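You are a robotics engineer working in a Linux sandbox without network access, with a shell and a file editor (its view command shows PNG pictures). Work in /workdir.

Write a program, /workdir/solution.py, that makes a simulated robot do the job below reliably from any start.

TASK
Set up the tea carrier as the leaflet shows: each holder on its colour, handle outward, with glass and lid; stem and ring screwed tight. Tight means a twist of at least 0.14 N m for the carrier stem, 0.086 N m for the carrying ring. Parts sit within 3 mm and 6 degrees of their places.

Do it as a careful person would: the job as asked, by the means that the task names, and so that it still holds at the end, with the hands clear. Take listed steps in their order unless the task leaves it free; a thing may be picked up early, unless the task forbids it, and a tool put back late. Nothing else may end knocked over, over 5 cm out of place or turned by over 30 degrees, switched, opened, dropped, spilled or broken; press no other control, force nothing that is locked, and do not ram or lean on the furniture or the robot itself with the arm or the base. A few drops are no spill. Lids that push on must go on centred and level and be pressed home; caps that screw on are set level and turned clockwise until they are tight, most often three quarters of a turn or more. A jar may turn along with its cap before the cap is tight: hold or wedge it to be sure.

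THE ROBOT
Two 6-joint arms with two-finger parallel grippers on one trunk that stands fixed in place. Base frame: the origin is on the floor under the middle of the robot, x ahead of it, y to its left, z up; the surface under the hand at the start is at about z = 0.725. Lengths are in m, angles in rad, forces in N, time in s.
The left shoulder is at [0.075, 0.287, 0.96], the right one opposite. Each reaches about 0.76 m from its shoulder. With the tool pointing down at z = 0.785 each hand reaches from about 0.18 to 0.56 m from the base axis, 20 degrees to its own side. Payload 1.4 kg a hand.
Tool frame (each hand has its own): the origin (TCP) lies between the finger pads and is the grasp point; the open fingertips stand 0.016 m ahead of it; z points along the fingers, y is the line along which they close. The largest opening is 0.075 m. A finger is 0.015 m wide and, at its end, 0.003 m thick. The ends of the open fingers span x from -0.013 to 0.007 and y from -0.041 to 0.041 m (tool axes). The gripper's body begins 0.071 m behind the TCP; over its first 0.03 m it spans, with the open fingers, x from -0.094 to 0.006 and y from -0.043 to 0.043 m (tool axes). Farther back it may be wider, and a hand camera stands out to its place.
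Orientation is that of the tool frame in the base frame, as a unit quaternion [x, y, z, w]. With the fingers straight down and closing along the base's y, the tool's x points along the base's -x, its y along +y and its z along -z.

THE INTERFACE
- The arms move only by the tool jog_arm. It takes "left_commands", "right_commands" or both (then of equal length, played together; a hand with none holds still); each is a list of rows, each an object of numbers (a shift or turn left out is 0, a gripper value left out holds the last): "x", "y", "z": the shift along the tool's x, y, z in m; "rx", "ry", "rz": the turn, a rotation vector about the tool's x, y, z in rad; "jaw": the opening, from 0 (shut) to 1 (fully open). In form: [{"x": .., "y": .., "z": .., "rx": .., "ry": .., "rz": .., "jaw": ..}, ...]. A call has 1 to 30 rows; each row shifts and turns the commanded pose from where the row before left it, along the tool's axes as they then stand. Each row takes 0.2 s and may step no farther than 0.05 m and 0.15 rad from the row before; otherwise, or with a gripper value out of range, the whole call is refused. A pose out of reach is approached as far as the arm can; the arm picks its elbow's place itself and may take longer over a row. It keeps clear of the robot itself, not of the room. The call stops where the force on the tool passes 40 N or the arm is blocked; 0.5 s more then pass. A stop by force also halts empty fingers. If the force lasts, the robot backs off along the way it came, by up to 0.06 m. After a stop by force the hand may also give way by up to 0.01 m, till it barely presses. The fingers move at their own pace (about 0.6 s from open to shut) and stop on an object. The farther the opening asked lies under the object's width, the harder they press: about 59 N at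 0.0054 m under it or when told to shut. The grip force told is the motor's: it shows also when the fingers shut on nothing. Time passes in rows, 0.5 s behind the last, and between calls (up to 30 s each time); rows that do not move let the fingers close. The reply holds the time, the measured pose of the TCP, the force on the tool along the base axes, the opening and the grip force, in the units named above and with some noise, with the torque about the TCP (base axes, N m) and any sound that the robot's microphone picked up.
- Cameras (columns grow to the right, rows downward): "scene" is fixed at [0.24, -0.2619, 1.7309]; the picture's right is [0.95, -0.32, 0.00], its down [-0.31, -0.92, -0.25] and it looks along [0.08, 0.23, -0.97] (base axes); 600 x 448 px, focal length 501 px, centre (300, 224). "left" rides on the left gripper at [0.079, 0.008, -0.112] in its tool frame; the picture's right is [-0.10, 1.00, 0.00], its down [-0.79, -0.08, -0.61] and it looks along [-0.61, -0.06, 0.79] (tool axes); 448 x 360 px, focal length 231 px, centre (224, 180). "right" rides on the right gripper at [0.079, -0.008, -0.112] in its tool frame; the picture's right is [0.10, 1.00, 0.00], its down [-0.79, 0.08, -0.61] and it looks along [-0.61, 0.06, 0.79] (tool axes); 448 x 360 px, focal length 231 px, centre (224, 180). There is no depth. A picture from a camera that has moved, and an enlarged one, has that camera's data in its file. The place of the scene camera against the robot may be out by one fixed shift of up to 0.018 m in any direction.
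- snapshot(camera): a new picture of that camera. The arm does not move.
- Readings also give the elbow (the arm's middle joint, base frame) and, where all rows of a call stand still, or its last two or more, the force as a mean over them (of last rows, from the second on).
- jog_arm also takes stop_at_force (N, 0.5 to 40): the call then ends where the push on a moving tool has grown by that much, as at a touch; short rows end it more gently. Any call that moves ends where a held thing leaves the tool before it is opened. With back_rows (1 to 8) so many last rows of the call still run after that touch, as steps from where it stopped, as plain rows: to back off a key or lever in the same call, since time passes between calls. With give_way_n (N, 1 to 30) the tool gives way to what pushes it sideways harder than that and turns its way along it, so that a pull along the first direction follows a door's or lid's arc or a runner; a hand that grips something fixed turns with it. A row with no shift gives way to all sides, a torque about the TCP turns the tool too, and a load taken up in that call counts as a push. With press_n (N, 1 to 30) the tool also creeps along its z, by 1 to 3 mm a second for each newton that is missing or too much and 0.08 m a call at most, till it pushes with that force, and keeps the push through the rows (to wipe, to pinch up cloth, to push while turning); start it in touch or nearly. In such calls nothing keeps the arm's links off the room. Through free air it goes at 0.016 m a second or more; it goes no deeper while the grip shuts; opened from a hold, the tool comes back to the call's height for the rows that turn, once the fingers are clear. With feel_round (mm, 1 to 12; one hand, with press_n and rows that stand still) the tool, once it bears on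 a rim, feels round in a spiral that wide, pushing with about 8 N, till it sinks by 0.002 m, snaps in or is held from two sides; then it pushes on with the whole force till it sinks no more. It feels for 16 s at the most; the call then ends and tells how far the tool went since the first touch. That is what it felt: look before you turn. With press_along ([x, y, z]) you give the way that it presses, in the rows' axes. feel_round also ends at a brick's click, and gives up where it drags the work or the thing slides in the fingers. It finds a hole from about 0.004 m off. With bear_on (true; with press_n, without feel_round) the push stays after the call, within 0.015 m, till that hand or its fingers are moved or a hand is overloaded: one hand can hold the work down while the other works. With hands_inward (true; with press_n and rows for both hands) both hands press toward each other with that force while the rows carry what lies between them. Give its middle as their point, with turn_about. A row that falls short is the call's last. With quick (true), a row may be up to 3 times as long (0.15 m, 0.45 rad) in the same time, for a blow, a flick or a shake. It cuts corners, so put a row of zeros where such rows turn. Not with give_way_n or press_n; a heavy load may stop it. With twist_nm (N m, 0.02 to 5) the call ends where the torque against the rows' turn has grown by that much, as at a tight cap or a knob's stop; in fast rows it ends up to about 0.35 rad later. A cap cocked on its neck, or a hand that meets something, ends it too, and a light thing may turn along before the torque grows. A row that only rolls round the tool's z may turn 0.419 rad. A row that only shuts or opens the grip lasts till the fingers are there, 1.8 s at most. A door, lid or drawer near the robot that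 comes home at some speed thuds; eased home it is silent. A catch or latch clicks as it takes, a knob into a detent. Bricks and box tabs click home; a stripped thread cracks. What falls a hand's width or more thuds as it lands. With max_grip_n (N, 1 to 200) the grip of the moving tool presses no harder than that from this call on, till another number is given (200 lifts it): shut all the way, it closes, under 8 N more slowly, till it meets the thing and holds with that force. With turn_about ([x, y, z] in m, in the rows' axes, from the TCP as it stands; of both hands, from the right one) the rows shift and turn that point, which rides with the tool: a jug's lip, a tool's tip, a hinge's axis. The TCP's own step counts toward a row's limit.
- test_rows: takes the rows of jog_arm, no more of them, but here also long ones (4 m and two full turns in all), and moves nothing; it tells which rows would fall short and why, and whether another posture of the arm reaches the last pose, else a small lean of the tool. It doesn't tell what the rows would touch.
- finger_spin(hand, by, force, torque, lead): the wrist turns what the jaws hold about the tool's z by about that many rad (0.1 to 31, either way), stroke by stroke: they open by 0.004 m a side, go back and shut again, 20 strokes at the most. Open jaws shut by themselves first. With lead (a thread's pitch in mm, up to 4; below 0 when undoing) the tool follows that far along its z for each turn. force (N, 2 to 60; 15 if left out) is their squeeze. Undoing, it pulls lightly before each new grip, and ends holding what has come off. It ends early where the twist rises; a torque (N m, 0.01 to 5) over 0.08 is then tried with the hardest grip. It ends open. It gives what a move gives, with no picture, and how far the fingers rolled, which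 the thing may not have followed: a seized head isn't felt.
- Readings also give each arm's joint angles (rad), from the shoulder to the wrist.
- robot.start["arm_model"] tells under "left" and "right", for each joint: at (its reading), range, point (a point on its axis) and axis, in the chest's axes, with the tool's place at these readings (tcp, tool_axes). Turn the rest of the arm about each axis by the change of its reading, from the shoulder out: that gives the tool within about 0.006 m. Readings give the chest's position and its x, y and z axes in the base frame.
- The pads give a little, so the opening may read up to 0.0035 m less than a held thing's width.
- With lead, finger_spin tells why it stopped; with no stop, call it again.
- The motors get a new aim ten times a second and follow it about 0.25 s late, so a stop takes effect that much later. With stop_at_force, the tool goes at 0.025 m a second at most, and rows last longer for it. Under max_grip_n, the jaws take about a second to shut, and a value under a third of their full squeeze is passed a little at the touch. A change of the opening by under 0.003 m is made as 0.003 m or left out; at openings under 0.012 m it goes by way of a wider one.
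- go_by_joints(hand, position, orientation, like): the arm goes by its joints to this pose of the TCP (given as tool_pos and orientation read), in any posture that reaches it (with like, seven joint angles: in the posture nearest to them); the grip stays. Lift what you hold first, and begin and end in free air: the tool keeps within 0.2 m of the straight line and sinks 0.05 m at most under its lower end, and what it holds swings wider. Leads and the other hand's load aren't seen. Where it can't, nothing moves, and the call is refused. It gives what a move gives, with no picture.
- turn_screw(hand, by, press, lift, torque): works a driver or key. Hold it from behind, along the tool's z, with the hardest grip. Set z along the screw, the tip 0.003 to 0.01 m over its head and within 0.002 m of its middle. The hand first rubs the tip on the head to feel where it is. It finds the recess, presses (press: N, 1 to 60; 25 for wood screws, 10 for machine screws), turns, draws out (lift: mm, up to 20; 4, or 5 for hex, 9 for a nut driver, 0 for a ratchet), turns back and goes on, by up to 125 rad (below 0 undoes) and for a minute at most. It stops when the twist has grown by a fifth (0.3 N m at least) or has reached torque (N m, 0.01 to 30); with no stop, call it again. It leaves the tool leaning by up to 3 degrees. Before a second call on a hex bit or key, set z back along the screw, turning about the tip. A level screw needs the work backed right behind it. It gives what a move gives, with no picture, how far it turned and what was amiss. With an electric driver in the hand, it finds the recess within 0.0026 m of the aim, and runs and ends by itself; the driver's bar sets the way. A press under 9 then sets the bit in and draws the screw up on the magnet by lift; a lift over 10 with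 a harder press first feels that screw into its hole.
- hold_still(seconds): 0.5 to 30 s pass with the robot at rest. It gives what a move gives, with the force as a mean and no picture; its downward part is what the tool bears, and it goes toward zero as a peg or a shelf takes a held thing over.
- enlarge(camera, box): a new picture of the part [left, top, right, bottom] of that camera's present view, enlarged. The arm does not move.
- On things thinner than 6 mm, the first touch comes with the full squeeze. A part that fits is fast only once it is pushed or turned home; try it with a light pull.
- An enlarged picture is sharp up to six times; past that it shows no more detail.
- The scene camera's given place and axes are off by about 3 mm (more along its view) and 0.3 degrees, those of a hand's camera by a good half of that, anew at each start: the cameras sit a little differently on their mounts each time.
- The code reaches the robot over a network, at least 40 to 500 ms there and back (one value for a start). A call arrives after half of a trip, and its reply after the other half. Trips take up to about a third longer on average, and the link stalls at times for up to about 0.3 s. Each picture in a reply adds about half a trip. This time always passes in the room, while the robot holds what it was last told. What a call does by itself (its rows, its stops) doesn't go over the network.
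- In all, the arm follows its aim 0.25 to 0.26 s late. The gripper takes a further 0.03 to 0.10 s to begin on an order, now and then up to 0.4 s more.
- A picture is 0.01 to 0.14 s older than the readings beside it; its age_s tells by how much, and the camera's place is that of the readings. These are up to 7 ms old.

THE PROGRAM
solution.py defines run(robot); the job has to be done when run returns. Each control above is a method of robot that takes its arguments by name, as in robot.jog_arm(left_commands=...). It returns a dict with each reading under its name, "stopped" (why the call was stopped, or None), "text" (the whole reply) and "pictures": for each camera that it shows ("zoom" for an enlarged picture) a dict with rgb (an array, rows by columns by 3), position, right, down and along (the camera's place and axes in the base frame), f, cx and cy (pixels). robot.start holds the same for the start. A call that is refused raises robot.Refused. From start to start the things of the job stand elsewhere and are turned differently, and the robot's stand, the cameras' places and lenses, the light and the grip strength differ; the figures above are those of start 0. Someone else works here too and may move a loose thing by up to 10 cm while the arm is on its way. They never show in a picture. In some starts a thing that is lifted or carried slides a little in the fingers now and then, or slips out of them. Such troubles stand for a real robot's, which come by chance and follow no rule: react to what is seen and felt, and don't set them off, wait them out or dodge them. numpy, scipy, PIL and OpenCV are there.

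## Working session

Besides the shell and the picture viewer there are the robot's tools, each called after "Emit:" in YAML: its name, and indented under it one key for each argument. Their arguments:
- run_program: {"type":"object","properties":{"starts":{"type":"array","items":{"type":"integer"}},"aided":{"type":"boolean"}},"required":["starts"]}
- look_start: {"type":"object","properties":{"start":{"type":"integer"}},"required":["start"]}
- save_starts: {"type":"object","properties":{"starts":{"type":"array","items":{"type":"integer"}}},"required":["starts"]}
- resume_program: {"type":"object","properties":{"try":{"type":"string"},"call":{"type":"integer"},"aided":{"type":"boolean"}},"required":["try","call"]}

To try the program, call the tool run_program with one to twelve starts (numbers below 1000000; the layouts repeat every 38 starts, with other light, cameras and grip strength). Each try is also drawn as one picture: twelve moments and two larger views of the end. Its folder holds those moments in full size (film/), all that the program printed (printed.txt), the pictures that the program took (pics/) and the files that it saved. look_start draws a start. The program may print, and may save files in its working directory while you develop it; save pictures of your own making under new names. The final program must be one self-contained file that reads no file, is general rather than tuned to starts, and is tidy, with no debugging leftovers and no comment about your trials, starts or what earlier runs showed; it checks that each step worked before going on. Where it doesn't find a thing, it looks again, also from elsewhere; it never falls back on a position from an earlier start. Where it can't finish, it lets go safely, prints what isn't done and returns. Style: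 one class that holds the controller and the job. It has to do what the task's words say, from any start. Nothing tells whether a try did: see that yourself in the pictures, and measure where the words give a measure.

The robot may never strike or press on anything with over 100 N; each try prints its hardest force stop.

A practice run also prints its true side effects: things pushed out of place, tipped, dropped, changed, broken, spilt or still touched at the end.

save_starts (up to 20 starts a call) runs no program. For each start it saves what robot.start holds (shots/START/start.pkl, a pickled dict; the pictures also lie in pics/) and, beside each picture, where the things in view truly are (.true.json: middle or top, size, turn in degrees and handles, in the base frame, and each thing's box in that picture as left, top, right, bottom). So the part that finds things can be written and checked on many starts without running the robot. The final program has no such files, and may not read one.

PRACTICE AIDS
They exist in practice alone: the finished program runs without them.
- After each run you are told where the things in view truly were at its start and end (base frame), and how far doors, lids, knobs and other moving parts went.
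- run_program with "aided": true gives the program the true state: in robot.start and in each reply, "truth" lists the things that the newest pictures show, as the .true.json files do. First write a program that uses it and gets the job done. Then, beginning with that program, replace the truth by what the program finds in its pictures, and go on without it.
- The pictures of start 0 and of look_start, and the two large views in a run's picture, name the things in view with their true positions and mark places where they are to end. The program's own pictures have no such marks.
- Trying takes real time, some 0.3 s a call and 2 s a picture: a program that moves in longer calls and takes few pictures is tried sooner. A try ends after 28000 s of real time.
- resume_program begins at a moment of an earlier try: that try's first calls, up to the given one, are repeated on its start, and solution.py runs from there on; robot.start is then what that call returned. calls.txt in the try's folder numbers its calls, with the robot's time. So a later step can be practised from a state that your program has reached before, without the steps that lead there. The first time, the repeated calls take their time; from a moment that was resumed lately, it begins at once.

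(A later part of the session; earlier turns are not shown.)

```bash
cd /workdir && cat src/g_survey.py src/h_handling.py src/z_end.py
```

```text
    # ------------------------------------------------------------ finding things

    def overview(self, arm, point):
        """A view from high above of the table round the point."""
        options = self.vantages(arm, point, (0.33, 0.38, 0.43, 0.5), lowest=0.22)
        cost = options.slant + 0.3 * abs(options.joints[:, 5]) + 3 * options.distance + 99 * (options.tools[:, 0, 3] > 0.5)
        if not len(cost) or cost.min() > 99:
            return None
        self.travel(arm, options.joints[cost.argmin()])
        whole = Item(pose=self.pose(arm.camera), f=arm.lens.f, centre=arm.lens.centre)
        return self.picture(arm, project(whole, point), 2)

    def find_tray(self, arm):
        """Finds the tray by its red, green and blue sockets, and corrects the arm's estimate on it."""
        spots = [(0.4, 0), (0.28, 0), (0.52, 0), (0.4, -0.2), (0.4, 0.2), (0.25, -0.2), (0.25, 0.2)]
        for x, y in ([self.pose(self.tray)[:2, 3]] if self.tray.found else []) + spots:
            view = self.overview(arm, np.array([x, y, TABLE]))
            pose = view and tray_by_colour(view)
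            if pose is None:
                continue
            saved = self.state.copy(), self.covariance.copy()
            if not self.tray.found:
                self.reset(self.tray, None, pose, spreads(30, 0.2, 0.1, 10))
            self.suggest(self.tray, arm.camera, pose, spreads(4, 20, 10, 4))
            view.pose = self.pose(arm.camera)
            if self.match(view, [self.tray], ROUGH):
                self.tray.found = True
                return
            self.state, self.covariance = saved
        raise RuntimeError("the tray was not found")

    def calibrate(self, arm):
        """Looks at the tray from postures as different as can be."""
        visited, good = [self.true_joints(arm)], 0
        while good < 7:
            if len(visited) > 14:
                raise RuntimeError("the %s camera does not show the tray" % arm.name)
            middle = self.pose(self.tray)[:3, 3]
            options = self.vantages(arm, middle, (0.3, 0.34, 0.4), lowest=0.21)
            apart = norm((options.joints[:, None] - visited) * [2, 1, 1, 1, 2, 0.6], axis=2).min(1)
            apart -= 2 * np.maximum(apart - 0.4 - 0.4 * good, 0) + 9 * (options.tools[:, 0, 3] > 0.5) + 9 * (options.slant > 0.8)
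            visited.append(options.joints[apart.argmax()])
            self.travel(arm, visited[-1])
            good += len(self.match(self.look_at(arm, middle, 0.25), [self.tray], ROUGH))

    def survey(self, parts):
        """Looks over the whole table for the parts."""
        views = []
        for arm in self.arms:
            for k, y in enumerate(np.sign(SHOULDERS[arm.name][1]) * np.array([0.085, 0.285, 0.485])):
                views += [self.overview(arm, np.array([x, y, TABLE])) for x in (0.22, 0.39, 0.56, 0.73)[::(-1) ** k]]
        views, low, high = [view for view in views if view], np.array([0.1, -0.6]), np.array([0.86, 0.6])
        if not self.leaflet.found:
            foot = leaflet_foot(from_above(views, low, high, 0)[0], low, self.pose(self.tray)[:3, 3])
            if foot is not None:
                self.leaflet.pose, self.leaflet.found = foot, True
        self.recognise(views, parts, low, high)

    def evidence(self, views, part, poses):
        """The one of several poses close together at which the views show the part best, and how well they do."""
        self.reset(part, None, poses[0], np.zeros(6))
        total, count = np.zeros(len(poses)), np.full(len(poses), 30)
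        corners = moved(poses[0], surface_points(SOLIDS[part.kind]))
        for view in views:
            if sample(view.free, project(view, corners)).mean() > 0.25:
                screens, scale = self.screens(view, part), view.f / norm(poses[0][:3, 3] - view.pose[:3, 3])
                for k, pose in enumerate(poses):
                    edges = edges_in_view(view, part.kind, pose, screens)
                    if len(edges.points) >= 15:
                        total[k] += len(edges.points) * best_offset(view, *pixels_of(view, edges, pose), MM * scale)[1]
                        count[k] += len(edges.points)
        best = np.argmax(total - 0.3 * count)
        return poses[best], total[best] / count[best]

    def recognise(self, views, parts, low, high):
        """Looks for the parts in the views, between two corners on the table, where no other thing stands."""
        levels = {height: from_above(views, low, high, height * MM) for kind in {part.kind for part in parts}
                  for height in {circle[1] for circle in LOOKS[kind].circles}}
        for part in parts:
            part.found = False
        for part in parts:
            look = LOOKS[part.kind]
            radius, height, paint = look.coat
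            coat = cv2.filter2D(painted(levels[height][0], paint or part.colour), -1, circle_kernel(radius)[0])
            score = sum(circle_score(levels[z][1], r) for r, z in look.circles) / len(look.circles) * np.minimum(0.2 + 1.3 * coat, 1)
            taken = distance_to(self.obstacles(), level_grid(low, high, 4 * MM, 5 * MM)) < 0.012
            score[cv2.resize(taken.astype(np.uint8), None, fx=4, fy=4)[:score.shape[0], :score.shape[1]] > 0] = 0
            best = Item(merit=0.0)
            for cell in peaks(score, 4, 12):
                if score[cell[::-1]] > max(0.15, 0.7 * score.max()):
                    poses = shift(np.r_[low + MM * np.array(cell), TABLE]) @ ATTITUDES.get(part.kind, TURNS[:1])
                    pose, shown = self.evidence(views, part, poses)
                    merit = (2 * shown + score[cell[::-1]]) / 3
                    self.say(part.name, cell, score[cell[::-1]], merit) #DEV
                    if merit > best.merit:
                        best = Item(merit=merit, pose=pose)
            part.found, part.merit = best.merit > LEAST_MERIT[part.kind], best.merit
            if part.found:
                self.reset(part, None, best.pose, spreads(3, 0.3, 0.3, 4) + spreads(0, 2, 3, 0) * (part.kind in ("stem", "ring")))
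                self.footings.append(best.pose[:2, 3])
                if part is self.stem:
                    self.block.pose, self.block.found = shift(np.r_[moved(best.pose, 0.035 * UP)[:2], TABLE]), True
    # ------------------------------------------------------------ planning grasps

    def grasp_costs(self, arm, part, tools, opening, top):
        """How awkward each tool pose is, from there up by top; inf where the arm can't reach or has no room."""
        joints = self.true_joints(arm, shift(np.outer([0, top / 2, top], UP))[:, None, None] @ tools)
        slack = self.slack(arm, joints).min(0)
        gap = np.zeros(slack.shape)
        if (slack > 0).any():
            gaps = self.clearance(arm, joints[:, slack > 0].reshape(-1, 6), opening, self.obstacles(part))
            gap[slack > 0] = gaps.reshape(3, -1).min(0)
        cost = (np.maximum(0.015 - gap, 0) / 0.005) ** 2 + (np.maximum(0.2 - slack, 0) / 0.1) ** 2
        return np.where(gap > 3 * MM, cost + joints[0, ..., 4] ** 2 + 0.2 * joints[0, ..., 5] ** 2, np.inf)

    def seat_costs(self, arm, part):
        """How awkward each grasp is at the part's seat: by its turn there, by yaw and by tilt."""
        grip = GRIPS[part.kind]
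        tools = self.pose(self.tray) @ part.seat @ spin(2, YAWS)[:, None] @ grip.poses[0]
        costs = self.grasp_costs(arm, part, tools, grip.loose, max(grip.depth + 0.02, RISE))
        if part.kind in THREADS:
            costs = costs[CLOCKWISE[:10]].mean(0)
        costs = costs[TURNED]
        if part.kind == "holder":
            costs[1:] = np.inf
        if part.kind == "ring":
            costs[:, 1:] = np.inf
        return costs

    def free_spots(self, part):
        """Places on the table, between those where things have stood, with room for the part."""
        grid = level_grid((0.25, -0.4), (0.58, 0.41), 0.035, 0).reshape(-1, 3)
        grid = grid[Delaunay(self.footings).find_simplex(grid[:, :2]) >= 0]
        room = distance_to(self.obstacles(part), grid[:, None] + np.outer([0.01, 0.04], UP)).min(1)
        return shift(grid[(room > 0.05) & (norm(grid - self.pose(part)[:3, 3], axis=1) > 0.04)])

    def moves(self, part, relayed):
        """Ways to move a part on: straight to its seat, or else to free spots from which a grasp leads there."""
        grip, moves = GRIPS[part.kind], []
        picks = [self.grasp_costs(arm, part, self.pose(part) @ grip.poses, grip.wide, RISE) + grip.costs for arm in self.arms]
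        seats = [self.seat_costs(arm, part) for arm in self.arms]
        for spot in self.free_spots(part) if relayed else [None]:
            places = seats
            if relayed:
                places = [self.grasp_costs(arm, part, spot @ grip.rest @ grip.poses, grip.wide, RISE)[TURNED] for arm in self.arms]
                onward = np.min([(place + grip.costs + seat.min(0)).min((1, 2)) for place, seat in zip(places, seats)], 0)
                places = [place + 4 + onward[:, None, None] for place in places]
            for arm, pick, place in zip(self.arms, picks, places):
                total = pick + place
                turn, yaw, tilt = np.unravel_index(total.argmin(), total.shape)
                moves.append(Item(cost=total.min(), part=part, arm=arm, grasp=grip.poses[yaw, tilt], spot=spot, turn=spin(2, YAWS[turn])))
        return moves

    def plan(self, parts):
        """The easiest move for any of the parts."""
        moves = [move for part in parts for move in self.moves(part, False)]
        for part in parts:
            if min(move.cost for move in moves) > 9 and part is not self.stem:
                moves += self.moves(part, True)
        return min(moves, key=lambda move: move.cost)

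    # ------------------------------------------------------------ picking and placing

    def settle(self, arm, frame, goal, near):
        """Brings the tool or its load down to a pose in free air.

        The joints stick and slip in small moves, so each correction is a hop that makes all of them slide."""
        ends = self.true_joints(arm, shift([0 * UP, 0.016 * UP]) @ goal @ self.pose(arm, frame))
        hop = ends[1] - ends[0]
        more = np.copysign(np.maximum(LEAST_SLIDE - abs(hop), 0), hop)
        shares = np.array([0.5, 1, 0.83, 0.67, 0.5, 0.33, 0.17, 0])
        for count in range(9):
            now = self.pose(frame)
            aim = nudged(now, change_between(now, goal) * (1 if count < 2 else 0.6))
            path = self.true_joints(arm, aim @ self.pose(arm, frame)) + np.outer(shares, hop) + np.outer(np.maximum(2 * shares - 1, 0), more)
            self.move(arm, path[int(now[2, 3] - goal[2, 3] > 0.008):])
            miss = change_between(self.pose(frame), goal)
            self.say("  miss", miss * [1e3, 1e3, 1e3, 57, 57, 57]) #DEV
            if norm(miss[:2]) < near + 0.08 * MM * count and abs(miss[2]) < 2 * MM and norm(miss[3:]) < 1.2 * DEGREE:
                return
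        if norm(miss[:3]) > 4 * MM:
            raise RuntimeError("the %s hand does not get to its place" % arm.name)

    def sink(self, arm, frame, goal, height=0.0):
        """Lowers the tool or its load toward that height over a pose. Returns the height that it got to."""
        self.move(arm, self.line(arm, shift(height * UP) @ goal @ self.pose(arm, frame), 4 * MM))
        self.say("  sink", height, change_between(goal, self.pose(frame)) * [1e3, 1e3, 1e3, 57, 57, 57], self.reply[arm.name + "_wrist_force"]) #DEV
        return (self.pose(frame) - goal)[2, 3]

    def rise(self, arm, height):
        self.move(arm, self.line(arm, shift(height * UP) @ self.pose(arm), 8 * MM))

    def view_of(self, arm, *things, more=()):
        """A view that shows the things, and more points, as large as can be."""
        points = np.vstack([moved(self.pose(thing), surface_points(SOLIDS[thing.kind])) for thing in things] + list(more))
        pixels = project(Item(pose=self.pose(arm.camera), f=arm.lens.f, centre=arm.lens.centre), points)
        zoom = min((arm.lens.size / (np.ptp(pixels, axis=0) + 24)).min(), 4)
        return self.picture(arm, (pixels.min(0) + pixels.max(0)) / 2, zoom)

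    def watch(self, arm, part):
        """Looks at a part that stands on its own."""
        if not self.follow(self.view_of(arm, part), [part], part, spreads(6, 0, 0, 10)):
            raise RuntimeError("the %s is not where it was" % part.name)

    def watch_load(self, arm, view):
        if not self.follow(view, [arm.held], arm.grip, np.r_[3 * MM, 0, 3 * MM, 0.02, 0.1, 0.02]):
            raise RuntimeError("the %s does not show in the hand" % arm.held.name)

    def watch_tray(self, view):
        things = [thing for thing in self.known() if thing is self.tray or thing.parent is self.tray]
        if not self.follow(view, things, self.tray, spreads(5, 0, 0, 3)):
            raise RuntimeError("the tray is not where it was")

    def grasp(self, arm, part, force=25):
        """Shuts the fingers on a part, which from then on rides on the hand."""
        grip, standing = GRIPS[part.kind], self.pose(part)
        self.jog(arm, [], 0.0, max_grip_n=force)
        self.say("  opening", arm.opening, self.reply[arm.name + "_grip_force"]) #DEV
        if not -4.5 * MM < arm.opening - grip.width < 3 * MM:
            raise RuntimeError("the fingers missed the %s" % part.name)
        between = inv(self.pose(arm)) @ standing @ shift(grip.height * UP)
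        axis = between[:3, 2]
        between = nudged(between, np.r_[0, -between[1, 3], 0, np.cross(axis, unit(axis * [1, 0, 1]))])
        self.reset(arm.grip, arm, between, np.r_[2 * MM, 0.2 * MM, 2 * MM, 0.012, 0.05, 0.012])
        self.reset(part, arm.grip, shift(-grip.height * UP), spreads(0, 0, 0, 3))
        self.suggest(part, None, standing, spreads(3, 0.3, 2, 10))
        arm.held = part

    def release(self, arm, parent, opening):
        """Eases off and opens the fingers. The part from then on rides on the parent."""
        part = arm.held
        self.reset(part, parent, self.pose(part, parent), spreads(1, 1, 1.5, 2))
        self.rise(arm, 0.7 * PRESS)
        arm.held = None
        self.jog(arm, [], opening)

    def pick(self, arm, part, grasp):
        grip = GRIPS[part.kind]
        self.travel(arm, self.true_joints(arm, shift(RISE * UP) @ self.pose(part) @ grasp), grip.wide)
        self.watch(arm, part)
        self.settle(arm, arm, shift(grip.hover * UP) @ self.pose(part) @ grasp, 1.2 * MM)
        self.watch(arm, part)
        self.move(arm, self.line(arm, self.pose(part) @ grasp, 4 * MM))
        self.say("  at", change_between(self.pose(part) @ grasp, self.pose(arm)) * [1e3, 1e3, 1e3, 57, 57, 57]) #DEV
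        self.grasp(arm, part)
        self.rise(arm, RISE)
        self.watch_load(arm, self.view_of(arm, part))

    def bring(self, arm, part, seat):
        """Takes the held part to just over the way into its seat, a pose on the tray."""
        depth = GRIPS[part.kind].depth
        self.travel(arm, self.true_joints(arm, self.pose(self.tray) @ shift((depth + 0.02) * UP) @ seat @ self.pose(arm, part)))
        for height, near in ((7 * MM, 9 * MM), (3 * MM, 0.5 * MM)):
            around = moved(self.pose(self.tray) @ seat, 0.04 * heading(YAWS) + (depth - 0.015) * UP)
            view = self.view_of(arm, part, more=[around])
            self.watch_load(arm, view)
            self.watch_tray(view)
            self.settle(arm, part, self.pose(self.tray) @ shift((depth + height) * UP) @ seat, near)

    def insert(self, arm, part, seat):
        """Sets the held part on its seat. If it catches on the way, it is lifted and aimed anew."""
        depth = GRIPS[part.kind].depth
        for _ in range(4):
            self.bring(arm, part, seat)
            goal = self.pose(self.tray) @ seat
            if depth < 0.012 or self.sink(arm, part, goal, depth - 7 * MM) < depth - 3.5 * MM:
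                if self.sink(arm, part, goal, -PRESS) < 2.5 * MM:
                    return
            self.rise(arm, depth + 0.02 - (self.pose(part) - goal)[2, 3])
        raise RuntimeError("the %s does not go into its place" % part.name)

    def set_down(self, arm, part, spot):
        """Sets the held part on a free spot of the table."""
        goal = spot @ GRIPS[part.kind].rest
        self.travel(arm, self.true_joints(arm, shift(0.025 * UP) @ goal @ self.pose(arm, part)))
        self.sink(arm, part, goal, 8 * MM)
        self.sink(arm, part, goal, -PRESS)
        self.release(arm, None, GRIPS[part.kind].loose)
        self.reset(part, None, shift((self.pose(part) - goal)[:3, 3] * [1, 1, 0]) @ goal, spreads(2, 0.3, 0.3, 4))
        self.rise(arm, RISE)
        self.watch(arm, part)

    def put(self, part, seat):
        """Puts a part on its seat, a pose on the tray."""
        while True:
            move = self.plan(part, self.pose(self.tray) @ seat)
            self.say("PLAN", part.name, move.arm.name, move.cost, move.spot is None, np.degrees(np.arccos(-(GRIPS[part.kind].rest @ move.grasp)[2, 2]))) #DEV
            if move.cost == np.inf:
                raise RuntimeError("no hand can bring the %s to its place" % part.name)
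            arm = move.arm
            self.pick(arm, part, move.grasp)
            if move.spot is None:
                break
            self.set_down(arm, part, move.spot @ move.turn)
        self.insert(arm, part, seat @ move.turn)
        if part.kind in THREADS:
            self.screw(arm, part)
        else:
            self.release(arm, self.tray, GRIPS[part.kind].loose)
        self.rise(arm, RISE)
        self.watch_tray(self.view_of(arm, part))
        self.say("PLACED", part.name, round(part.support, 2), brief(inv(seat @ move.turn) @ self.pose(part, self.tray))) #DEV

    # ------------------------------------------------------------ screwing

    def stroke(self, arm, part):
        """Turns the gripped part clockwise in steps, as far as the arm can. Returns whether it got tight."""
        thread, tray, obstacles = THREADS[part.kind], self.pose(self.tray), self.obstacles(part)
        for _ in range(9):
            path = self.true_joints(arm, tray @ spin(2, np.linspace(0, -20, 4)[1:] * DEGREE) @ self.pose(arm, self.tray))
            if self.slack(arm, path).min() < 0 or self.clearance(arm, path, arm.opening, obstacles).min() < 3 * MM:
                break
            before = self.pose(arm, self.tray) #DEV
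            self.move(arm, path)
            self.say("  twist", self.reply[arm.name + "_moment"], self.reply[arm.name + "_wrist_force"], round(arm.opening * 1e3, 1), round(np.degrees(change_between(before, self.pose(arm, self.tray))[5]), 1), self.pose(arm, self.tray)[:3, 3] * 1e3) #DEV
            if self.twist(arm, 1) > 0.7 * thread.twist and self.twist(arm, 4) > thread.twist:
                return True
        return False

    def twist(self, arm, count):
        """The mean of several readings of the torque that resists a clockwise turn."""
        readings = [self.reply[arm.name + "_moment"][2]]
        while len(readings) < count:
            self.jog(arm, [])
            readings.append(self.reply[arm.name + "_moment"][2])
        if count > 1: self.say("  readings", readings) #DEV
        return np.mean(readings)

    def reach_back(self, arm, part):
        """Swings the open hand round the part to the grasp that allows the longest stroke."""
        grip, pose = THREADS[part.kind].grip, self.pose(part)
        costs = self.grasp_costs(arm, part, pose @ grip.poses, grip.wide, RISE)
        total = np.minimum(np.maximum.accumulate(costs[CLOCKWISE]), 9).mean(0) + costs + grip.costs
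        if total.min() == np.inf:
            raise RuntimeError("the %s hand has no room to turn the %s" % (arm.name, part.name))
        ends = np.array([self.pose(arm, part), grip.poses.reshape(-1, 4, 4)[total.argmin()]])
        outward = bearing(moved(inv(pose), np.array(SHOULDERS[arm.name]))) + np.pi
        yaws = outward + wrap(bearing(ends[:, :3, 1]) - np.pi / 2 - outward)
        start, end = spin(2, -yaws) @ ends
        change = np.r_[change_between(start, end), yaws[1] - yaws[0]]
        shares = np.linspace(0, 1, int(norm(change[3:]) / 0.13) + 3)[1:]
        tools = [pose @ spin(2, yaws[0] + share * change[6]) @ nudged(start, share * change[:6]) for share in shares]
        self.move(arm, self.true_joints(arm, np.array(tools)))
        self.say("  back", np.degrees(yaws - outward), np.degrees(np.arccos(-end[2, 2])), change_between(tools[-1], self.pose(arm)) * [1e3, 1e3, 1e3, 57, 57, 57]) #DEV

    def screw(self, arm, part):
        """Screws the held part, which sits on its thread, tight. Ends with the hand open."""
        thread = THREADS[part.kind]
        for count in range(40):
            start = self.pose(arm, self.tray)
            tight = self.stroke(arm, part)
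            if arm.held:
                self.release(arm, self.tray, thread.grip.wide)
            else:
                self.jog(arm, [], thread.grip.wide)
                part.pose = spin(2, change_between(start, self.pose(arm, self.tray))[5]) @ part.pose
            pose = self.pose(part, self.tray)
            self.reset(part, self.tray, shift(pose[2, 3] * UP) @ spin(2, bearing(pose[:3, 0])), spreads(0.3, 1, 1, 8))
            self.watch_tray(self.view_of(arm, part))
            self.say("STROKE", count, part.name, round(part.support, 2), brief(self.pose(part, self.tray)), brief(self.pose(self.tray))) #DEV
            if tight:
                return
            self.reach_back(arm, part)
            self.jog(arm, [], 0.0, max_grip_n=thread.squeeze)
            self.rise(arm, -2 * MM)
        raise RuntimeError("the %s does not get tight" % part.name)


def run(robot):
    TeaCarrierJob(robot).run()
```

```bash
cd /workdir && cat dev/wrap.py dev/build.py dev/brieflog.py dev/mv.py dev/exp.py dev/plan3.py dev/det4.py; cat solution.py; ls; ls runs 2>/dev/null | tail -5
```

```text
"""Development wrapper: logs, overlays, checkpoints."""
import sys,pickle,time,os,traceback
sys.path[:0]=['/workdir']
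import tea
from tea import *
np.set_printoptions(precision=2,suppress=True,linewidth=200)
class Counter:
    def __init__(s,robot,n=0): s.robot=robot;s.n=n;s.start=robot.start;s.Refused=robot.Refused
    def __getattr__(s,name):
        f=getattr(s.robot,name)
        def call(**k):
            r=f(**k);s.n+=1;return r
        return call
def overlay(J,view,things,k=2):
    im=cv2.resize(view.rgb,None,fx=k,fy=k,interpolation=cv2.INTER_CUBIC)
    for th in things:
        tr=J.trace(view,th)
        if len(tr.points):
            for u in (project(view,moved(J.pose(th),tr.points))+.5)*k-.5:
                cv2.circle(im,tuple((u*16).round().astype(int)),12,(0,255,255) if th.support else (255,0,255),-1,cv2.LINE_AA,4)
    return im
def brief(T): return '%s %s'%(np.round((T[:3,3])*1000,1),np.round(np.degrees(Rotation.from_matrix(T[:3,:3]).as_rotvec()),1))
tea.brief=brief
class Dev(TeaCarrierJob):
    depth=0;n=0;keep=True
    def say(s,*a):
        with open('log.txt','a') as f: print('%d t%.0f'%(s.robot.n,s.reply['t']),*a,file=f)
    def make_view(s,arm,picture):
        v=super().make_view(arm,picture);v.rgb=np.asarray(picture['rgb']);v.picture={k:x for k,x in picture.items()};v.call=s.robot.n
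        if s.keep:
            os.makedirs('views',exist_ok=True);pic=dict(v.picture);pic['rgb']=cv2.imencode('.png',v.rgb)[1]
            d=s.frozen();d['covariance']=d['covariance'].astype(np.float32)
            pickle.dump((d,s.arms.index(arm) if 0 else arm.name,pic),open('views/%04d.pkl'%v.call,'wb'))
        return v
    def frozen(s):
        d={k:v for k,v in s.__dict__.items() if k not in('robot','views')};d['reply']={k:v for k,v in s.reply.items() if k not in('pictures','truth','arm_model')};return d
    def match(s,view,things,*a,**k):
        if s.depth: return super().match(view,things,*a,**k)
        pre=[s.pose(t,view.arm.camera) for t in things];s.depth=1
        try: seen=super().match(view,things,*a,**k)
        finally: s.depth=0
        s.say('match',view.call,' '.join('%s:%.2f %s'%(t.kind,t.support,np.round(view.pose[:3,:3]@(s.pose(t,view.arm.camera)-p)[:3,3]*1000,1)) for t,p in zip(things,pre)))
        if s.keep:
            os.makedirs('over',exist_ok=True);im=overlay(s,view,things);cv2.imwrite('over/%04d.jpg'%view.call,im[...,::-1],[1,85])
        return seen
    def follow(s,view,things,frame,spread):
        pre=[s.pose(t,view.arm.camera) for t in things];s.depth=1;log=[];m=s.match
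        def spy(*a,**k):
            s.depth+=1;r=m(*a,**k);s.depth-=1
            if s.depth==1: log.append(round(sum(t.support*len(t.points) for t in r)))
            return r
        s.match=spy;t0=time.process_time()
        try: seen=super().follow(view,things,frame,spread)
        finally: s.depth=0;del s.match
        s.say('follow',view.call,log,'%.1fs'%(time.process_time()-t0),' '.join('%s:%.2f %s'%(t.kind,t.support,np.round(view.pose[:3,:3]@(s.pose(t,view.arm.camera)-p)[:3,3]*1000,1)) for t,p in zip(things,pre) if t.support or len(things)==1))
        if s.keep:
            view.drawn=getattr(view,'drawn',[])+list(things)
            os.makedirs('over',exist_ok=True);im=overlay(s,view,view.drawn);cv2.imwrite('over/%04d.jpg'%view.call,im[...,::-1],[1,85])
        return seen
    def checkpoint(s,name):
        d=s.frozen();d['calls']=s.robot.n;pickle.dump(d,open('cp_%s.pkl'%name,'wb'));s.say('CHECKPOINT',name)
    @classmethod
    def thaw(cls,d,robot=None):
        if isinstance(d,str):
            f=d;d=pickle.load(open(d,'rb'))
            if isinstance(d,tuple): d=d[0];d['calls']=int(f[-8:-4])
        J=cls.__new__(cls);J.__dict__.update(d);J.covariance=J.covariance.astype(float)
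        J.robot=Counter(robot,d['calls']) if robot else Item(n=0)
        if robot and 'left_tool_pos' in robot.start: J.note(robot.start)
        if not robot: J.keep=False;J.say=lambda *a:print(*a)
        return J
def load_view(path,cls=Dev):
    d,name,pic=pickle.load(open(path,'rb'));J=cls.thaw(d);pic['rgb']=cv2.imdecode(pic['rgb'],1)
    return J,J.make_view([a for a in J.arms if a.name==name][0],pic)
import glob
open('/workdir/tea.py','w').write(''.join(open(f).read() for f in sorted(glob.glob('/workdir/src/*.py'))))
import sys,glob,re
import numpy as np
for run in sorted(glob.glob('/workdir/runs/%s*'%sys.argv[1])):
    print(run[14:]);o='';n=0
    for l in open(run+'/log.txt'):
        l=re.sub(' +',' ',l.strip()).replace('[ ','[');w=l.split()
        if len(w)<3: continue
        if w[2]=='PLAN': o='%s %s %s c%.1f t%.0f%s'%(w[0],w[3],w[-4][0],float(w[-3]),float(w[-1]),'' if w[-2]=='True' else ' RELAY');n=0
        elif w[2]=='miss': n+=1;last=l
        elif w[2]=='at': o+=' at(%d)%s'%(n,np.round([float(x) for x in l.split('[')[1].split()[:3]],1));n=0
        elif w[2]=='opening': o+=' o%.1f'%(float(w[3])*1e3)
        elif w[2]=='sink': o+=' s%s%s F%s'%('(%d)'%n if n else '',np.round([float(x) for x in l.split('[')[1].split()[:3]],1),l.split(',')[-1].strip(' ]'));n=0
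        elif w[2]=='PLACED': print(re.sub(' +',' ',o+' => '+l.split(' ',4)[4]).replace('[ ','['));o=''
        elif w[2].isupper(): print(o,l[:200]);o=''
import sys,glob,os
sys.path.insert(0,'/workdir/dev')
from wrap import *
from lib import montage
run=glob.glob('/workdir/runs/%s*'%sys.argv[1])[0];cols=int(sys.argv[2]);scale=float(sys.argv[3]);ims=[];lab=[]
for a in sys.argv[4:]:
    raw=a.startswith('r');a=a.lstrip('r');lo,hi=(a.split('-')*2)[:2]
    for n in range(int(lo),int(hi)+1):
        f='%s/over/%04d.jpg'%(run,n);g='%s/views/%04d.pkl'%(run,n)
        if os.path.exists(f) and not raw: ims.append(cv2.imread(f)[...,::-1])
        elif os.path.exists(g): ims.append(cv2.resize(cv2.imdecode(pickle.load(open(g,'rb'))[2]['rgb'],1),None,fx=2,fy=2,interpolation=cv2.INTER_CUBIC))
        else: continue
        lab.append(n)
montage(ims,'/workdir/dev/m.png',cols,scale/2,lab)
from wrap import *
def sides(J,arm,part,z,n=3,zoomat=None):
    p=moved(J.pose(J.tray),z*UP);o=J.vantages(arm,p,(.2,.25,.3),lowest=.12);seen=[]
    for k in range(n):
        sc=o.slant-3*o.distance+(np.min([norm(o.sight-s,axis=1) for s in seen],0) if seen else 0)
        i=sc.argmax();seen.append(o.sight[i]);J.travel(arm,o.joints[i])
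        v=J.view_of(arm,part,J.tray);J.watch_tray(v);J.say('SIDE',lean(J.pose(part,J.tray)),round(part.support,2))
        if zoomat is not None: J.picture(arm,project(Item(pose=J.pose(arm.camera),f=arm.lens.f,centre=arm.lens.centre),moved(J.pose(J.tray),zoomat*UP)),6)
def lean(T): return '%s lean %s'%(np.round(T[:3,3]*1e3,1),np.round(np.degrees(T[:2,2]),1))
def tell(J,arm,z,names=('stem','ring','carrier'),zoom=6):
    half=arm.lens.size/zoom/2;mid=np.clip(project(Item(pose=J.pose(arm.camera),f=arm.lens.f,centre=arm.lens.centre),moved(J.pose(J.tray),z*UP)),half,arm.lens.size-half)
    r=J.robot.enlarge(camera=arm.name,box=np.r_[mid-half,mid+half].tolist());J.make_view(arm,r['pictures']['zoom'])
    t=r.get('truth') or [];t=t['things'] if isinstance(t,dict) else t
    J.say('TRUTH',len(t),[(x['name'],x['centre'],x.get('size'),x['yaw']) for x in t if x['name'].split()[-1] in names])
def extra(r): return ' | '.join(l for l in r['text'].split('\n') if not l.startswith(('left_','right_','chest','t:')) and len(l)<400)
def state(J,arm,tag): J.say(tag,lean(J.pose(arm,J.tray)@spin(1,np.pi)),J.reply[arm.name+'_wrist_force'],J.reply[arm.name+'_moment'],arm.opening,extra(J.reply))
from sv import *
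def scene(s):
    start=pickle.load(open('/workdir/shots/%d/start.pkl'%s,'rb'));J=Dev(Item(start=start,n=0));J.keep=False;J.say=lambda *a:0;T={}
    for c in ('scene','left','right'):
        for t in json.load(open(f'/workdir/shots/{s}/pics/000_{c}.true.json'))['things']: T[(t['name'],tuple(t['centre']))]=t
    for t in T.values():
        k=t['name'].split()[-1];P=shift(t['centre'][:2]+[TABLE])@spin(2,np.radians(t['yaw']))
        if k=='carrier': th=J.tray;P=P@spin(2,-np.pi/2)
        else:
            th=[p for p in J.parts if p.kind==k and not p.found and (k!='holder' or p.colour==t['name'].split()[0])][0];P=P@shift((-.0087*(k=='holder'),0,0));J.footings.append(P[:2,3])
        th.pose,th.found=P,True
    return J
def through(J,kinds=('holder','glass','lid')):
    o=[]
    for kind in kinds:
        for k in range(9):
            todo=[p for p in J.parts if p.kind==kind and p.found and p.parent is None]
            if not todo: break
            m=J.plan(todo)
            if m.cost==np.inf: o.append('%s:INF%s'%(kind,[J.pose(p)[:2,3].round(3) for p in todo]));break
            g=GRIPS[kind].rest@m.grasp
            if m.cost>4 or m.spot is not None: o.append('%s:%s%.0f/%.0f%s'%(kind[0],m.arm.name[0],np.degrees(np.arctan2(g[:2,2]@np.cross(g[:3,1],UP)[:2],-g[2,2])),m.cost,'' if m.spot is None else '>'))
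            if m.spot is None: J.reset(m.part,J.tray,m.part.seat@m.turn,np.zeros(6))
            else: J.reset(m.part,None,m.spot@m.turn@GRIPS[kind].rest,np.zeros(6))
    return ' '.join(o)
if __name__=='__main__':
  for s in range(20):
    J=scene(s);t0=time.time();o=through(J);print(s,'%.0fs'%(time.time()-t0),'minx %.3f'%min(f[0] for f in J.footings),o,flush=True)
from sv import *
import io,contextlib
low,high=np.array([.1,-.6]),np.array([.86,.5])
def fresh(s):
    K,V=survey(s);start=pickle.load(open('/workdir/shots/%d/start.pkl'%s,'rb'))
    J=Dev(Item(start=start,n=0));J.keep=False;J.reset(J.tray,None,K.pose(K.tray),np.zeros(6));J.tray.found=True
    for v in V: v.arm=J.arms[0]
    return J,V
if __name__=='__main__':
  ims=[]
  for s in sorted(RUNS):
    J,V=fresh(s);T=truth(s,J);t0=time.time();log=[];J.say=lambda *a:log.append(a)
    tone=from_above(V,low,high,0)[0];f=leaflet_foot(tone,low,J.pose(J.tray)[:3,3]);J.reset(J.leaflet,None,f,np.zeros(6));J.leaflet.found=True
    parts=[t for t in J.things if t.kind in LOOKS];J.recognise(V,parts,low,high);o=[]
    im=np.ascontiguousarray((tone**2*255).astype(np.uint8));px=lambda p:tuple(((p[:2]-low)/MM).astype(int).tolist())
    cv2.line(im,px(moved(f,np.array([0,.21,0]))),px(moved(f,np.array([0,-.21,0]))),(255,0,255),3)
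    for p in parts:
        P=J.pose(p);d=[norm(t[2][:2,3]-P[:2,3]) for t in T];i=np.argmin(d)
        others=[a[3] for a in log if a[0]==p.name and not any(norm(low+np.array(a[1])*MM-moved(J.pose(q),UP*{'stem':.0305,'ring':.033}.get(q.kind,0))[:2])<.004 for q in parts if q.found and q.name==p.name)]
        o.append('%s%.2f/%.2f%s'%(p.name[:3],p.merit,max(others+[0]),'' if d[i]<.007 and T[i][0]==p.kind else '?')+('(%.0f)'%np.degrees(wrap(bearing(P[:3,0])-bearing(T[i][2][:3,0]))) if p.colour else ''))
        if p.kind in('lid','glass','bowl'): o.pop()
        if p.found:
            for u in moved(P,surface_points(SOLIDS[p.kind])): cv2.circle(im,px(u),2,{'glass':(0,255,255),'lid':(255,0,0)}.get(p.kind,(0,0,255)),-1)
    print([(a[1],round(float(a[2]),2),round(a[3],2)) for a in log if a[0]=='stem'])
    print(s,round(time.time()-t0),' '.join(o));ims.append(im[::-1][100:-50])
  montage(ims,'/workdir/dev/m.png',5,.45,sorted(RUNS))
import sys
sys.path.insert(0,'/workdir/dev')
from exp import *
def run(robot):
    J=Dev.thaw('/workdir/runs/023_start0/views/0831.pkl',robot);t0=time.time()
    try:
        arm=J.arms[1];part=J.ring;g=THREADS['ring'].grip;full=g.costs.copy()
        def step(a):
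            b=J.pose(arm,J.tray);st=J.jog(arm,J.true_joints(arm,J.pose(J.tray)@spin(2,np.linspace(0,-a,3)[1:]*DEGREE)@b));x=extra(J.reply).split('right joints')[0]
            M=[J.reply['right_moment'][2]];J.jog(arm,[]);M.append(J.reply['right_moment'][2])
            J.say('  T',M,J.reply['right_wrist_force'],round(arm.opening*1e3,1),round(np.degrees(change_between(b,J.pose(arm,J.tray))[5]),1),st,x);return st
        for kind,force,n in (('flat',10,7),('across',200,3),('flat',15,4),('flat',22,4),('flat',35,4),('flat',200,4)):
            g.costs=full.copy();g.costs[[0,18] if kind=='across' else [9,27]]+=0;g.costs[[9,27] if kind==ACROSS else [0,18]]+=0
            flat=[k for k in (0,9,18,27) if abs(g.poses[k,7][1,1])>.7];other=[k for k in (0,9,18,27) if k not in flat]
            g.costs[other if kind=='flat' else flat]=np.inf
            J.reach_back(arm,part);J.jog(arm,[],0.0,max_grip_n=force);J.rise(arm,-2*MM);J.say('GRIP',kind,force,flat,arm.opening)
            for k in range(n):
                if step(10): break
            J.jog(arm,[],g.wide);P=J.pose(part,J.tray);v=J.view_of(arm,part)
            pose,m=J.evidence([v],part,J.pose(J.tray)@shift(P[2,3]*UP)@TURNS[:30]);J.reset(part,J.tray,inv(J.pose(J.tray))@pose,spreads(.3,1,1,5));J.watch_tray(v)
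            J.say('AFTER',round(m,2),round(part.support,2),brief(J.pose(part,J.tray)),brief(J.pose(J.tray)))
        J.rise(arm,.05)
    except Exception: J.say(traceback.format_exc());print(traceback.format_exc()[-300:])
    print(time.time()-t0,J.robot.n)
ACROSS='across'
__pycache__
dev
pics
runs
shots
solution.py
src
start0
tea.py
020_start0
021_start0
022_start0
023_start0
024_start0
```

View /workdir/start0/pics/000_scene.png

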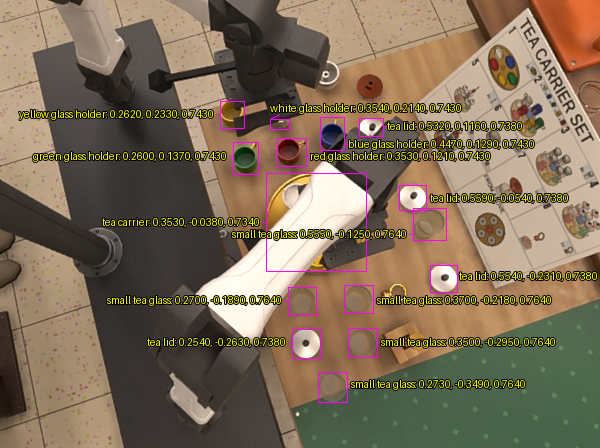

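```bash
cd /workdir; ls /workdir/runs/024_start0 /workdir/runs/021_start0; df -h /workdir | tail -1; du -sh runs; free -m
```

```text
  across grip slips at 0.3 Nm (59 N) and then snaps back & loosens; flat grip is form-fit. dev/fit.py tunes shapes.
/workdir/runs/021_start0:
calls.txt
cp_bowl.pkl
cp_cover.pkl
cp_stem.pkl
film.png
log.txt
over
printed.txt
solution.py
views

/workdir/runs/024_start0:
calls.txt
film.png
log.txt
over
printed.txt
solution.py
views
/dev/vda        252G  1.8G   80G   3% /
332M	runs
               total        used        free      shared  buff/cache   available
Mem:            3984         241        3805          13         121        3742
Swap:              0           0           0
```

```bash
cd /workdir && grep -n "twist\|readings\|STROKE\|back" runs/021_start0/log.txt | cut -c1-200 | tail -42; echo; grep -n "twist\|readings\|STROKE\|back" runs/023_start0/log.txt | cut -c1-200 | tail -40
```

```text
71:517 t967   twist [0.37, -0.24, -0.01] [0.9, -0.8, 0.2] 27.4 -19.3 [  3.36  -2.77 131.45]
72:518 t968   twist [-0.01, -0.01, 0.02] [1.5, 0.3, 2.5] 27.4 -20.6 [  2.02  -3.55 131.53]
73:519 t970   twist [-0.02, -0.12, 0.04] [0.2, -0.4, 0.4] 27.4 -20.0 [  1.41  -4.81 131.62]
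75:521 t971 STROKE 4 stem 0.56 [-0.  -0.1  6.8] [ -0.7   0.4 103. ] [345.3 -35.6 724.8] [  -0.2    0.1 -177.1]
76:522 t978   back [-116.84   63.52] 4.999999999999992 [-3.58  0.19 -0.56  0.29  0.98 -0.64]
77:525 t983   twist [0.08, 0.27, 0.04] [1.1, -1.1, 0.0] 27.4 -18.9 [  1.16   2.75 132.6 ]
78:526 t984   twist [0.13, 0.22, 0.02] [2.8, 1.0, -0.4] 27.4 -20.1 [  1.46   3.03 132.62]
79:527 t986   twist [0.08, 0.14, 0.05] [1.2, -0.6, 0.8] 27.4 -19.9 [  2.52   2.42 132.32]
80:528 t987   twist [0.11, 0.07, 0.0] [1.8, -0.1, -0.2] 27.4 -20.2 [  2.83   1.05 132.18]
81:529 t989   twist [0.06, 0.07, 0.04] [-1.3, -0.8, -0.8] 27.4 -20.2 [  2.91   0.87 131.89]
82:530 t990   twist [0.13, -0.01, 0.08] [0.8, 0.1, 0.7] 27.4 -19.9 [  2.83  -0.88 132.12]
83:531 t992   twist [0.06, 0.09, 0.03] [1.4, -0.5, 1.5] 27.4 -19.9 [  2.46  -2.13 132.14]
84:532 t993   twist [0.28, -0.32, 0.02] [-1.0, -1.1, 1.1] 27.4 -19.6 [  1.13  -2.23 131.87]
85:533 t994   twist [-0.1, -0.15, 0.07] [-0.3, -0.2, 1.2] 27.4 -20.7 [  0.55  -3.38 131.8 ]
87:535 t996 STROKE 5 stem 0.56 [-0.  -0.1  6.4] [ -0.3  -0.7 -76.3] [345.3 -35.6 724.8] [  -0.2    0.1 -177.1]
88:536 t1003   back [-116.19   64.25] 4.999999999999992 [-3.27 -1.15 -2.77 -0.02  0.86 -1.1 ]
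89:539 t1008   twist [-0.15, 0.1, 0.03] [-0.7, -1.8, -0.2] 27.4 -18.8 [  0.46   5.92 129.62]
90:540 t1009   twist [-0.04, 0.21, -0.01] [0.4, -1.4, 1.0] 27.4 -20.0 [  2.38   4.78 129.42]
91:541 t1010   twist [0.15, 0.05, 0.07] [-0.7, -2.4, 0.3] 27.4 -20.2 [  4.49   3.31 129.64]
92:542 t1012   twist [0.14, 0.11, -0.01] [1.7, -0.4, 1.2] 27.4 -20.1 [  4.98   1.54 129.8 ]
93:543 t1013   twist [0.24, 0.06, 0.02] [0.8, -1.5, 0.8] 27.4 -19.9 [  5.39  -0.52 129.49]
94:544 t1015   twist [0.34, -0.23, 0.01] [-0.6, -1.6, -0.4] 27.4 -19.9 [  4.54  -1.08 129.28]
95:545 t1016   twist [-0.19, 0.22, 0.02] [1.7, 0.5, 1.3] 27.4 -20.5 [  3.57  -2.99 129.26]
96:546 t1018   twist [-0.13, 0.01, 0.0] [0.6, -0.5, 1.3] 27.4 -19.7 [  2.32  -4.07 129.15]
97:547 t1019   twist [-0.03, -0.31, 0.03] [0.0, 0.7, 0.5] 27.4 -19.9 [  0.84  -4.89 129.23]
99:549 t1020 STROKE 6 stem 0.55 [-0.1 -0.1  5.9] [ -0.8   0.3 104.5] [345.3 -35.6 724.8] [  -0.2    0.1 -177.1]
100:550 t1028   back [-115.67   65.11] 4.999999999999992 [-1.12  2.22 -0.85  0.32  0.89 -1.13]
101:553 t1032   twist [-0.07, 0.27, 0.04] [-0.2, -0.5, -0.4] 27.4 -18.9 [  0.08   2.65 131.86]
102:554 t1033   twist [0.1, -0.05, 0.03] [-1.3, -0.9, 0.0] 27.4 -20.3 [  0.52   2.87 131.8 ]
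103:555 t1035   twist [0.13, 0.0, 0.0] [-0.2, -2.0, -0.7] 27.4 -20.0 [  1.39   2.26 131.7 ]
104:556 t1036   twist [0.19, 0.12, 0.02] [0.6, -0.4, -0.1] 27.4 -19.8 [  1.78   1.27 131.89]
105:557 t1038   twist [0.06, -0.09, 0.05] [-0.4, -0.8, 3.1] 27.4 -20.0 [  2.64  -0.67 131.26]
106:558 t1039   twist [-0.14, -0.17, 0.0] [1.3, 0.1, 2.8] 27.4 -19.8 [  1.23  -0.24 131.77]
107:559 t1041   twist [-0.09, -0.13, 0.0] [1.6, 1.1, 0.6] 27.4 -20.5 [  1.01  -0.89 131.78]
108:560 t1042   twist [0.12, -0.29, 0.05] [-0.2, 0.6, 1.5] 27.4 -20.0 [  1.12  -2.24 131.59]
109:561 t1044   twist [-0.12, 0.08, 0.03] [0.6, 0.2, 0.6] 27.4 -20.1 [  0.23  -2.03 131.45]
111:563 t1045 STROKE 7 stem 0.55 [-0.  -0.   5.7] [ -0.2  -0.5 -75. ] [345.2 -35.6 724.8] [  -0.2    0.1 -177.1]
112:564 t1053   back [-115.33   65.5 ] 4.999999999999992 [ 0.83 -1.08 -2.06 -0.08  0.63 -0.41]
113:567 t1057   twist [0.11, -0.03, 0.14] [-0.4, -2.2, -0.3] 27.4 -18.2 [  0.05   6.15 129.19]
114:568 t1058   twist [0.0, 0.06, 0.52] [-0.5, -1.3, -0.2] 27.4 -17.6 [  1.05   4.95 129.15]
115:571 t1061   readings [0.52, 0.44, 0.51, 0.49]
117:573 t1062 STROKE 8 stem 0.6 [-0.1  0.   5.3] [   0.9    0.5 -113.6] [345.2 -35.6 724.8] [  -0.2    0.1 -177.1]

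129:789 t1456 STROKE 11 ring 0.57 [  0.    0.1 179.9] [  -0.    -0.  -155.4] [345.8 -35.8 724.8] [  -0.2    0.  -177.2]
130:790 t1463   back [-105.79   74.67] 25.000000000000004 [-0.23  0.24 -0.8  -0.06 -0.26 -0.64]
131:793 t1467   twist [-0.02, 0.06, 0.02] [0.2, -0.6, 1.8] 36.9 -19.9 [ -0.69   3.63 221.66]
132:794 t1468   twist [-0.01, 0.13, 0.01] [2.0, 1.4, 2.2] 36.9 -19.8 [  1.43   3.49 221.73]
133:795 t1470   twist [0.1, 0.08, 0.04] [-0.8, -1.3, 2.3] 36.9 -20.2 [  2.77   3.13 221.32]
134:796 t1471   twist [0.01, 0.0, -0.01] [-0.3, -0.1, 2.7] 36.9 -19.9 [  3.47   2.42 221.45]
135:797 t1473   twist [0.03, 0.04, 0.07] [-1.7, -0.8, -0.4] 36.9 -20.0 [  4.33   0.55 221.33]
136:798 t1474   twist [-0.07, -0.05, 0.04] [-2.1, -1.1, -0.1] 36.9 -19.9 [  4.47  -1.24 221.17]
137:799 t1476   twist [0.1, -0.05, -0.03] [-0.5, -2.0, 0.0] 36.9 -20.5 [  3.62  -2.64 221.19]
138:800 t1477   twist [0.01, 0.02, 0.0] [-0.3, -0.4, 0.0] 36.9 -19.9 [  2.72  -3.64 220.97]
139:801 t1479   twist [-0.12, 0.21, 0.04] [0.2, -0.3, -0.9] 36.9 -19.6 [  1.81  -3.14 220.79]
141:803 t1480 STROKE 12 ring 0.53 [  0.    0.1 179.4] [ 0.   0.1 25.2] [345.8 -35.9 724.8] [  -0.2    0.  -177.2]
142:804 t1487   back [-105.25   75.33] 25.000000000000004 [ 1.87 -1.01 -1.6  -0.39 -0.36 -0.64]
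143:807 t1491   twist [0.02, -0.13, 0.02] [-1.1, -0.2, 1.0] 36.9 -19.5 [ -0.96   4.8  220.57]
144:808 t1492   twist [-0.01, -0.07, 0.03] [0.4, -0.4, 2.0] 36.9 -20.5 [  1.53   4.17 220.52]
145:809 t1494   twist [-0.01, 0.0, 0.0] [1.2, 0.2, 1.9] 36.9 -19.9 [  3.08   4.   220.55]
146:810 t1495   twist [-0.01, 0.01, 0.0] [-0.7, 0.3, 0.5] 36.9 -19.7 [  4.17   3.08 220.26]
147:811 t1497   twist [0.05, -0.02, -0.05] [-2.2, -0.9, -0.2] 36.9 -20.0 [  4.28   2.02 220.55]
148:812 t1498   twist [-0.13, 0.01, 0.02] [-0.3, -0.5, 0.2] 36.9 -20.0 [  5.1   -0.39 220.59]
149:813 t1500   twist [-0.19, 0.09, 0.0] [-0.9, -0.2, -0.5] 36.9 -19.8 [  4.51  -2.58 220.26]
150:814 t1501   twist [-0.02, 0.04, 0.0] [-0.2, 0.2, 0.5] 36.9 -20.4 [  3.04  -3.47 220.27]
151:815 t1503   twist [-0.14, 0.24, 0.03] [0.0, 0.0, 0.4] 36.9 -19.6 [  1.93  -3.78 219.86]
153:817 t1504 STROKE 13 ring 0.57 [ -0.    0.  178.9] [   0.    -0.  -153.7] [345.9 -35.9 724.8] [  -0.2    0.  -177.2]
154:818 t1511   back [-104.66   76.42] 25.000000000000004 [ 0.38 -1.03 -0.26 -0.18 -0.28 -0.65]
155:821 t1515   twist [0.02, 0.0, 0.1] [-0.4, -2.3, 1.4] 36.9 -19.7 [ -0.39   4.18 221.05]
156:822 t1516   twist [0.06, 0.08, 0.05] [0.9, 0.1, 1.9] 36.9 -20.2 [  1.33   4.25 220.76]
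157:823 t1518   twist [-0.09, -0.11, 0.06] [-0.2, 0.3, 2.6] 36.9 -19.8 [  2.69   3.98 221.08]
158:824 t1519   twist [-0.02, -0.01, 0.03] [-1.2, -0.7, 3.0] 36.9 -19.9 [  3.78   3.06 220.8 ]
159:825 t1521   twist [-0.03, -0.04, 0.02] [-0.6, 0.0, 1.6] 36.9 -20.2 [  5.23   1.16 220.85]
160:826 t1522   twist [-0.04, -0.05, -0.02] [-1.2, -1.4, 1.3] 36.9 -19.8 [  4.9   -0.8  220.71]
161:827 t1524   twist [0.0, 0.02, -0.04] [-0.5, -0.3, 0.2] 36.9 -20.0 [  4.44  -2.6  220.76]
162:828 t1525   twist [-0.04, 0.08, -0.03] [-1.6, -0.1, 1.4] 36.9 -20.1 [  3.26  -3.78 220.43]
163:829 t1527   twist [-0.09, 0.13, 0.01] [-0.7, -0.9, 1.3] 36.9 -19.7 [  1.99  -3.91 220.42]
165:831 t1528 STROKE 14 ring 0.59 [ -0.    0.  178.4] [ 0.   0.  27.2] [345.9 -35.9 724.8] [  -0.2    0.  -177.2]
166:832 t1535   back [-103.94   77.31] 25.000000000000004 [-1.13 -1.48  1.29 -0.19 -0.33 -0.45]
167:835 t1539   twist [0.03, -0.09, 0.01] [-0.1, -0.1, 2.4] 36.9 -19.6 [ -0.91   3.97 221.66]
168:836 t1540   twist [0.03, 0.13, 0.1] [0.9, 0.0, 2.5] 36.9 -19.5 [  0.64   4.34 221.65]
169:837 t1542   twist [-0.04, -0.06, 0.1] [0.4, -0.1, 2.0] 36.5 -19.8 [  1.21   2.24 221.41]
170:838 t1544   twist [0.02, -0.05, -0.03] [-1.0, -0.3, -0.9] 19.9 -21.8 [ -1.03   0.17 221.51]
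171:839 t1544 Traceback (most recent call last):
```

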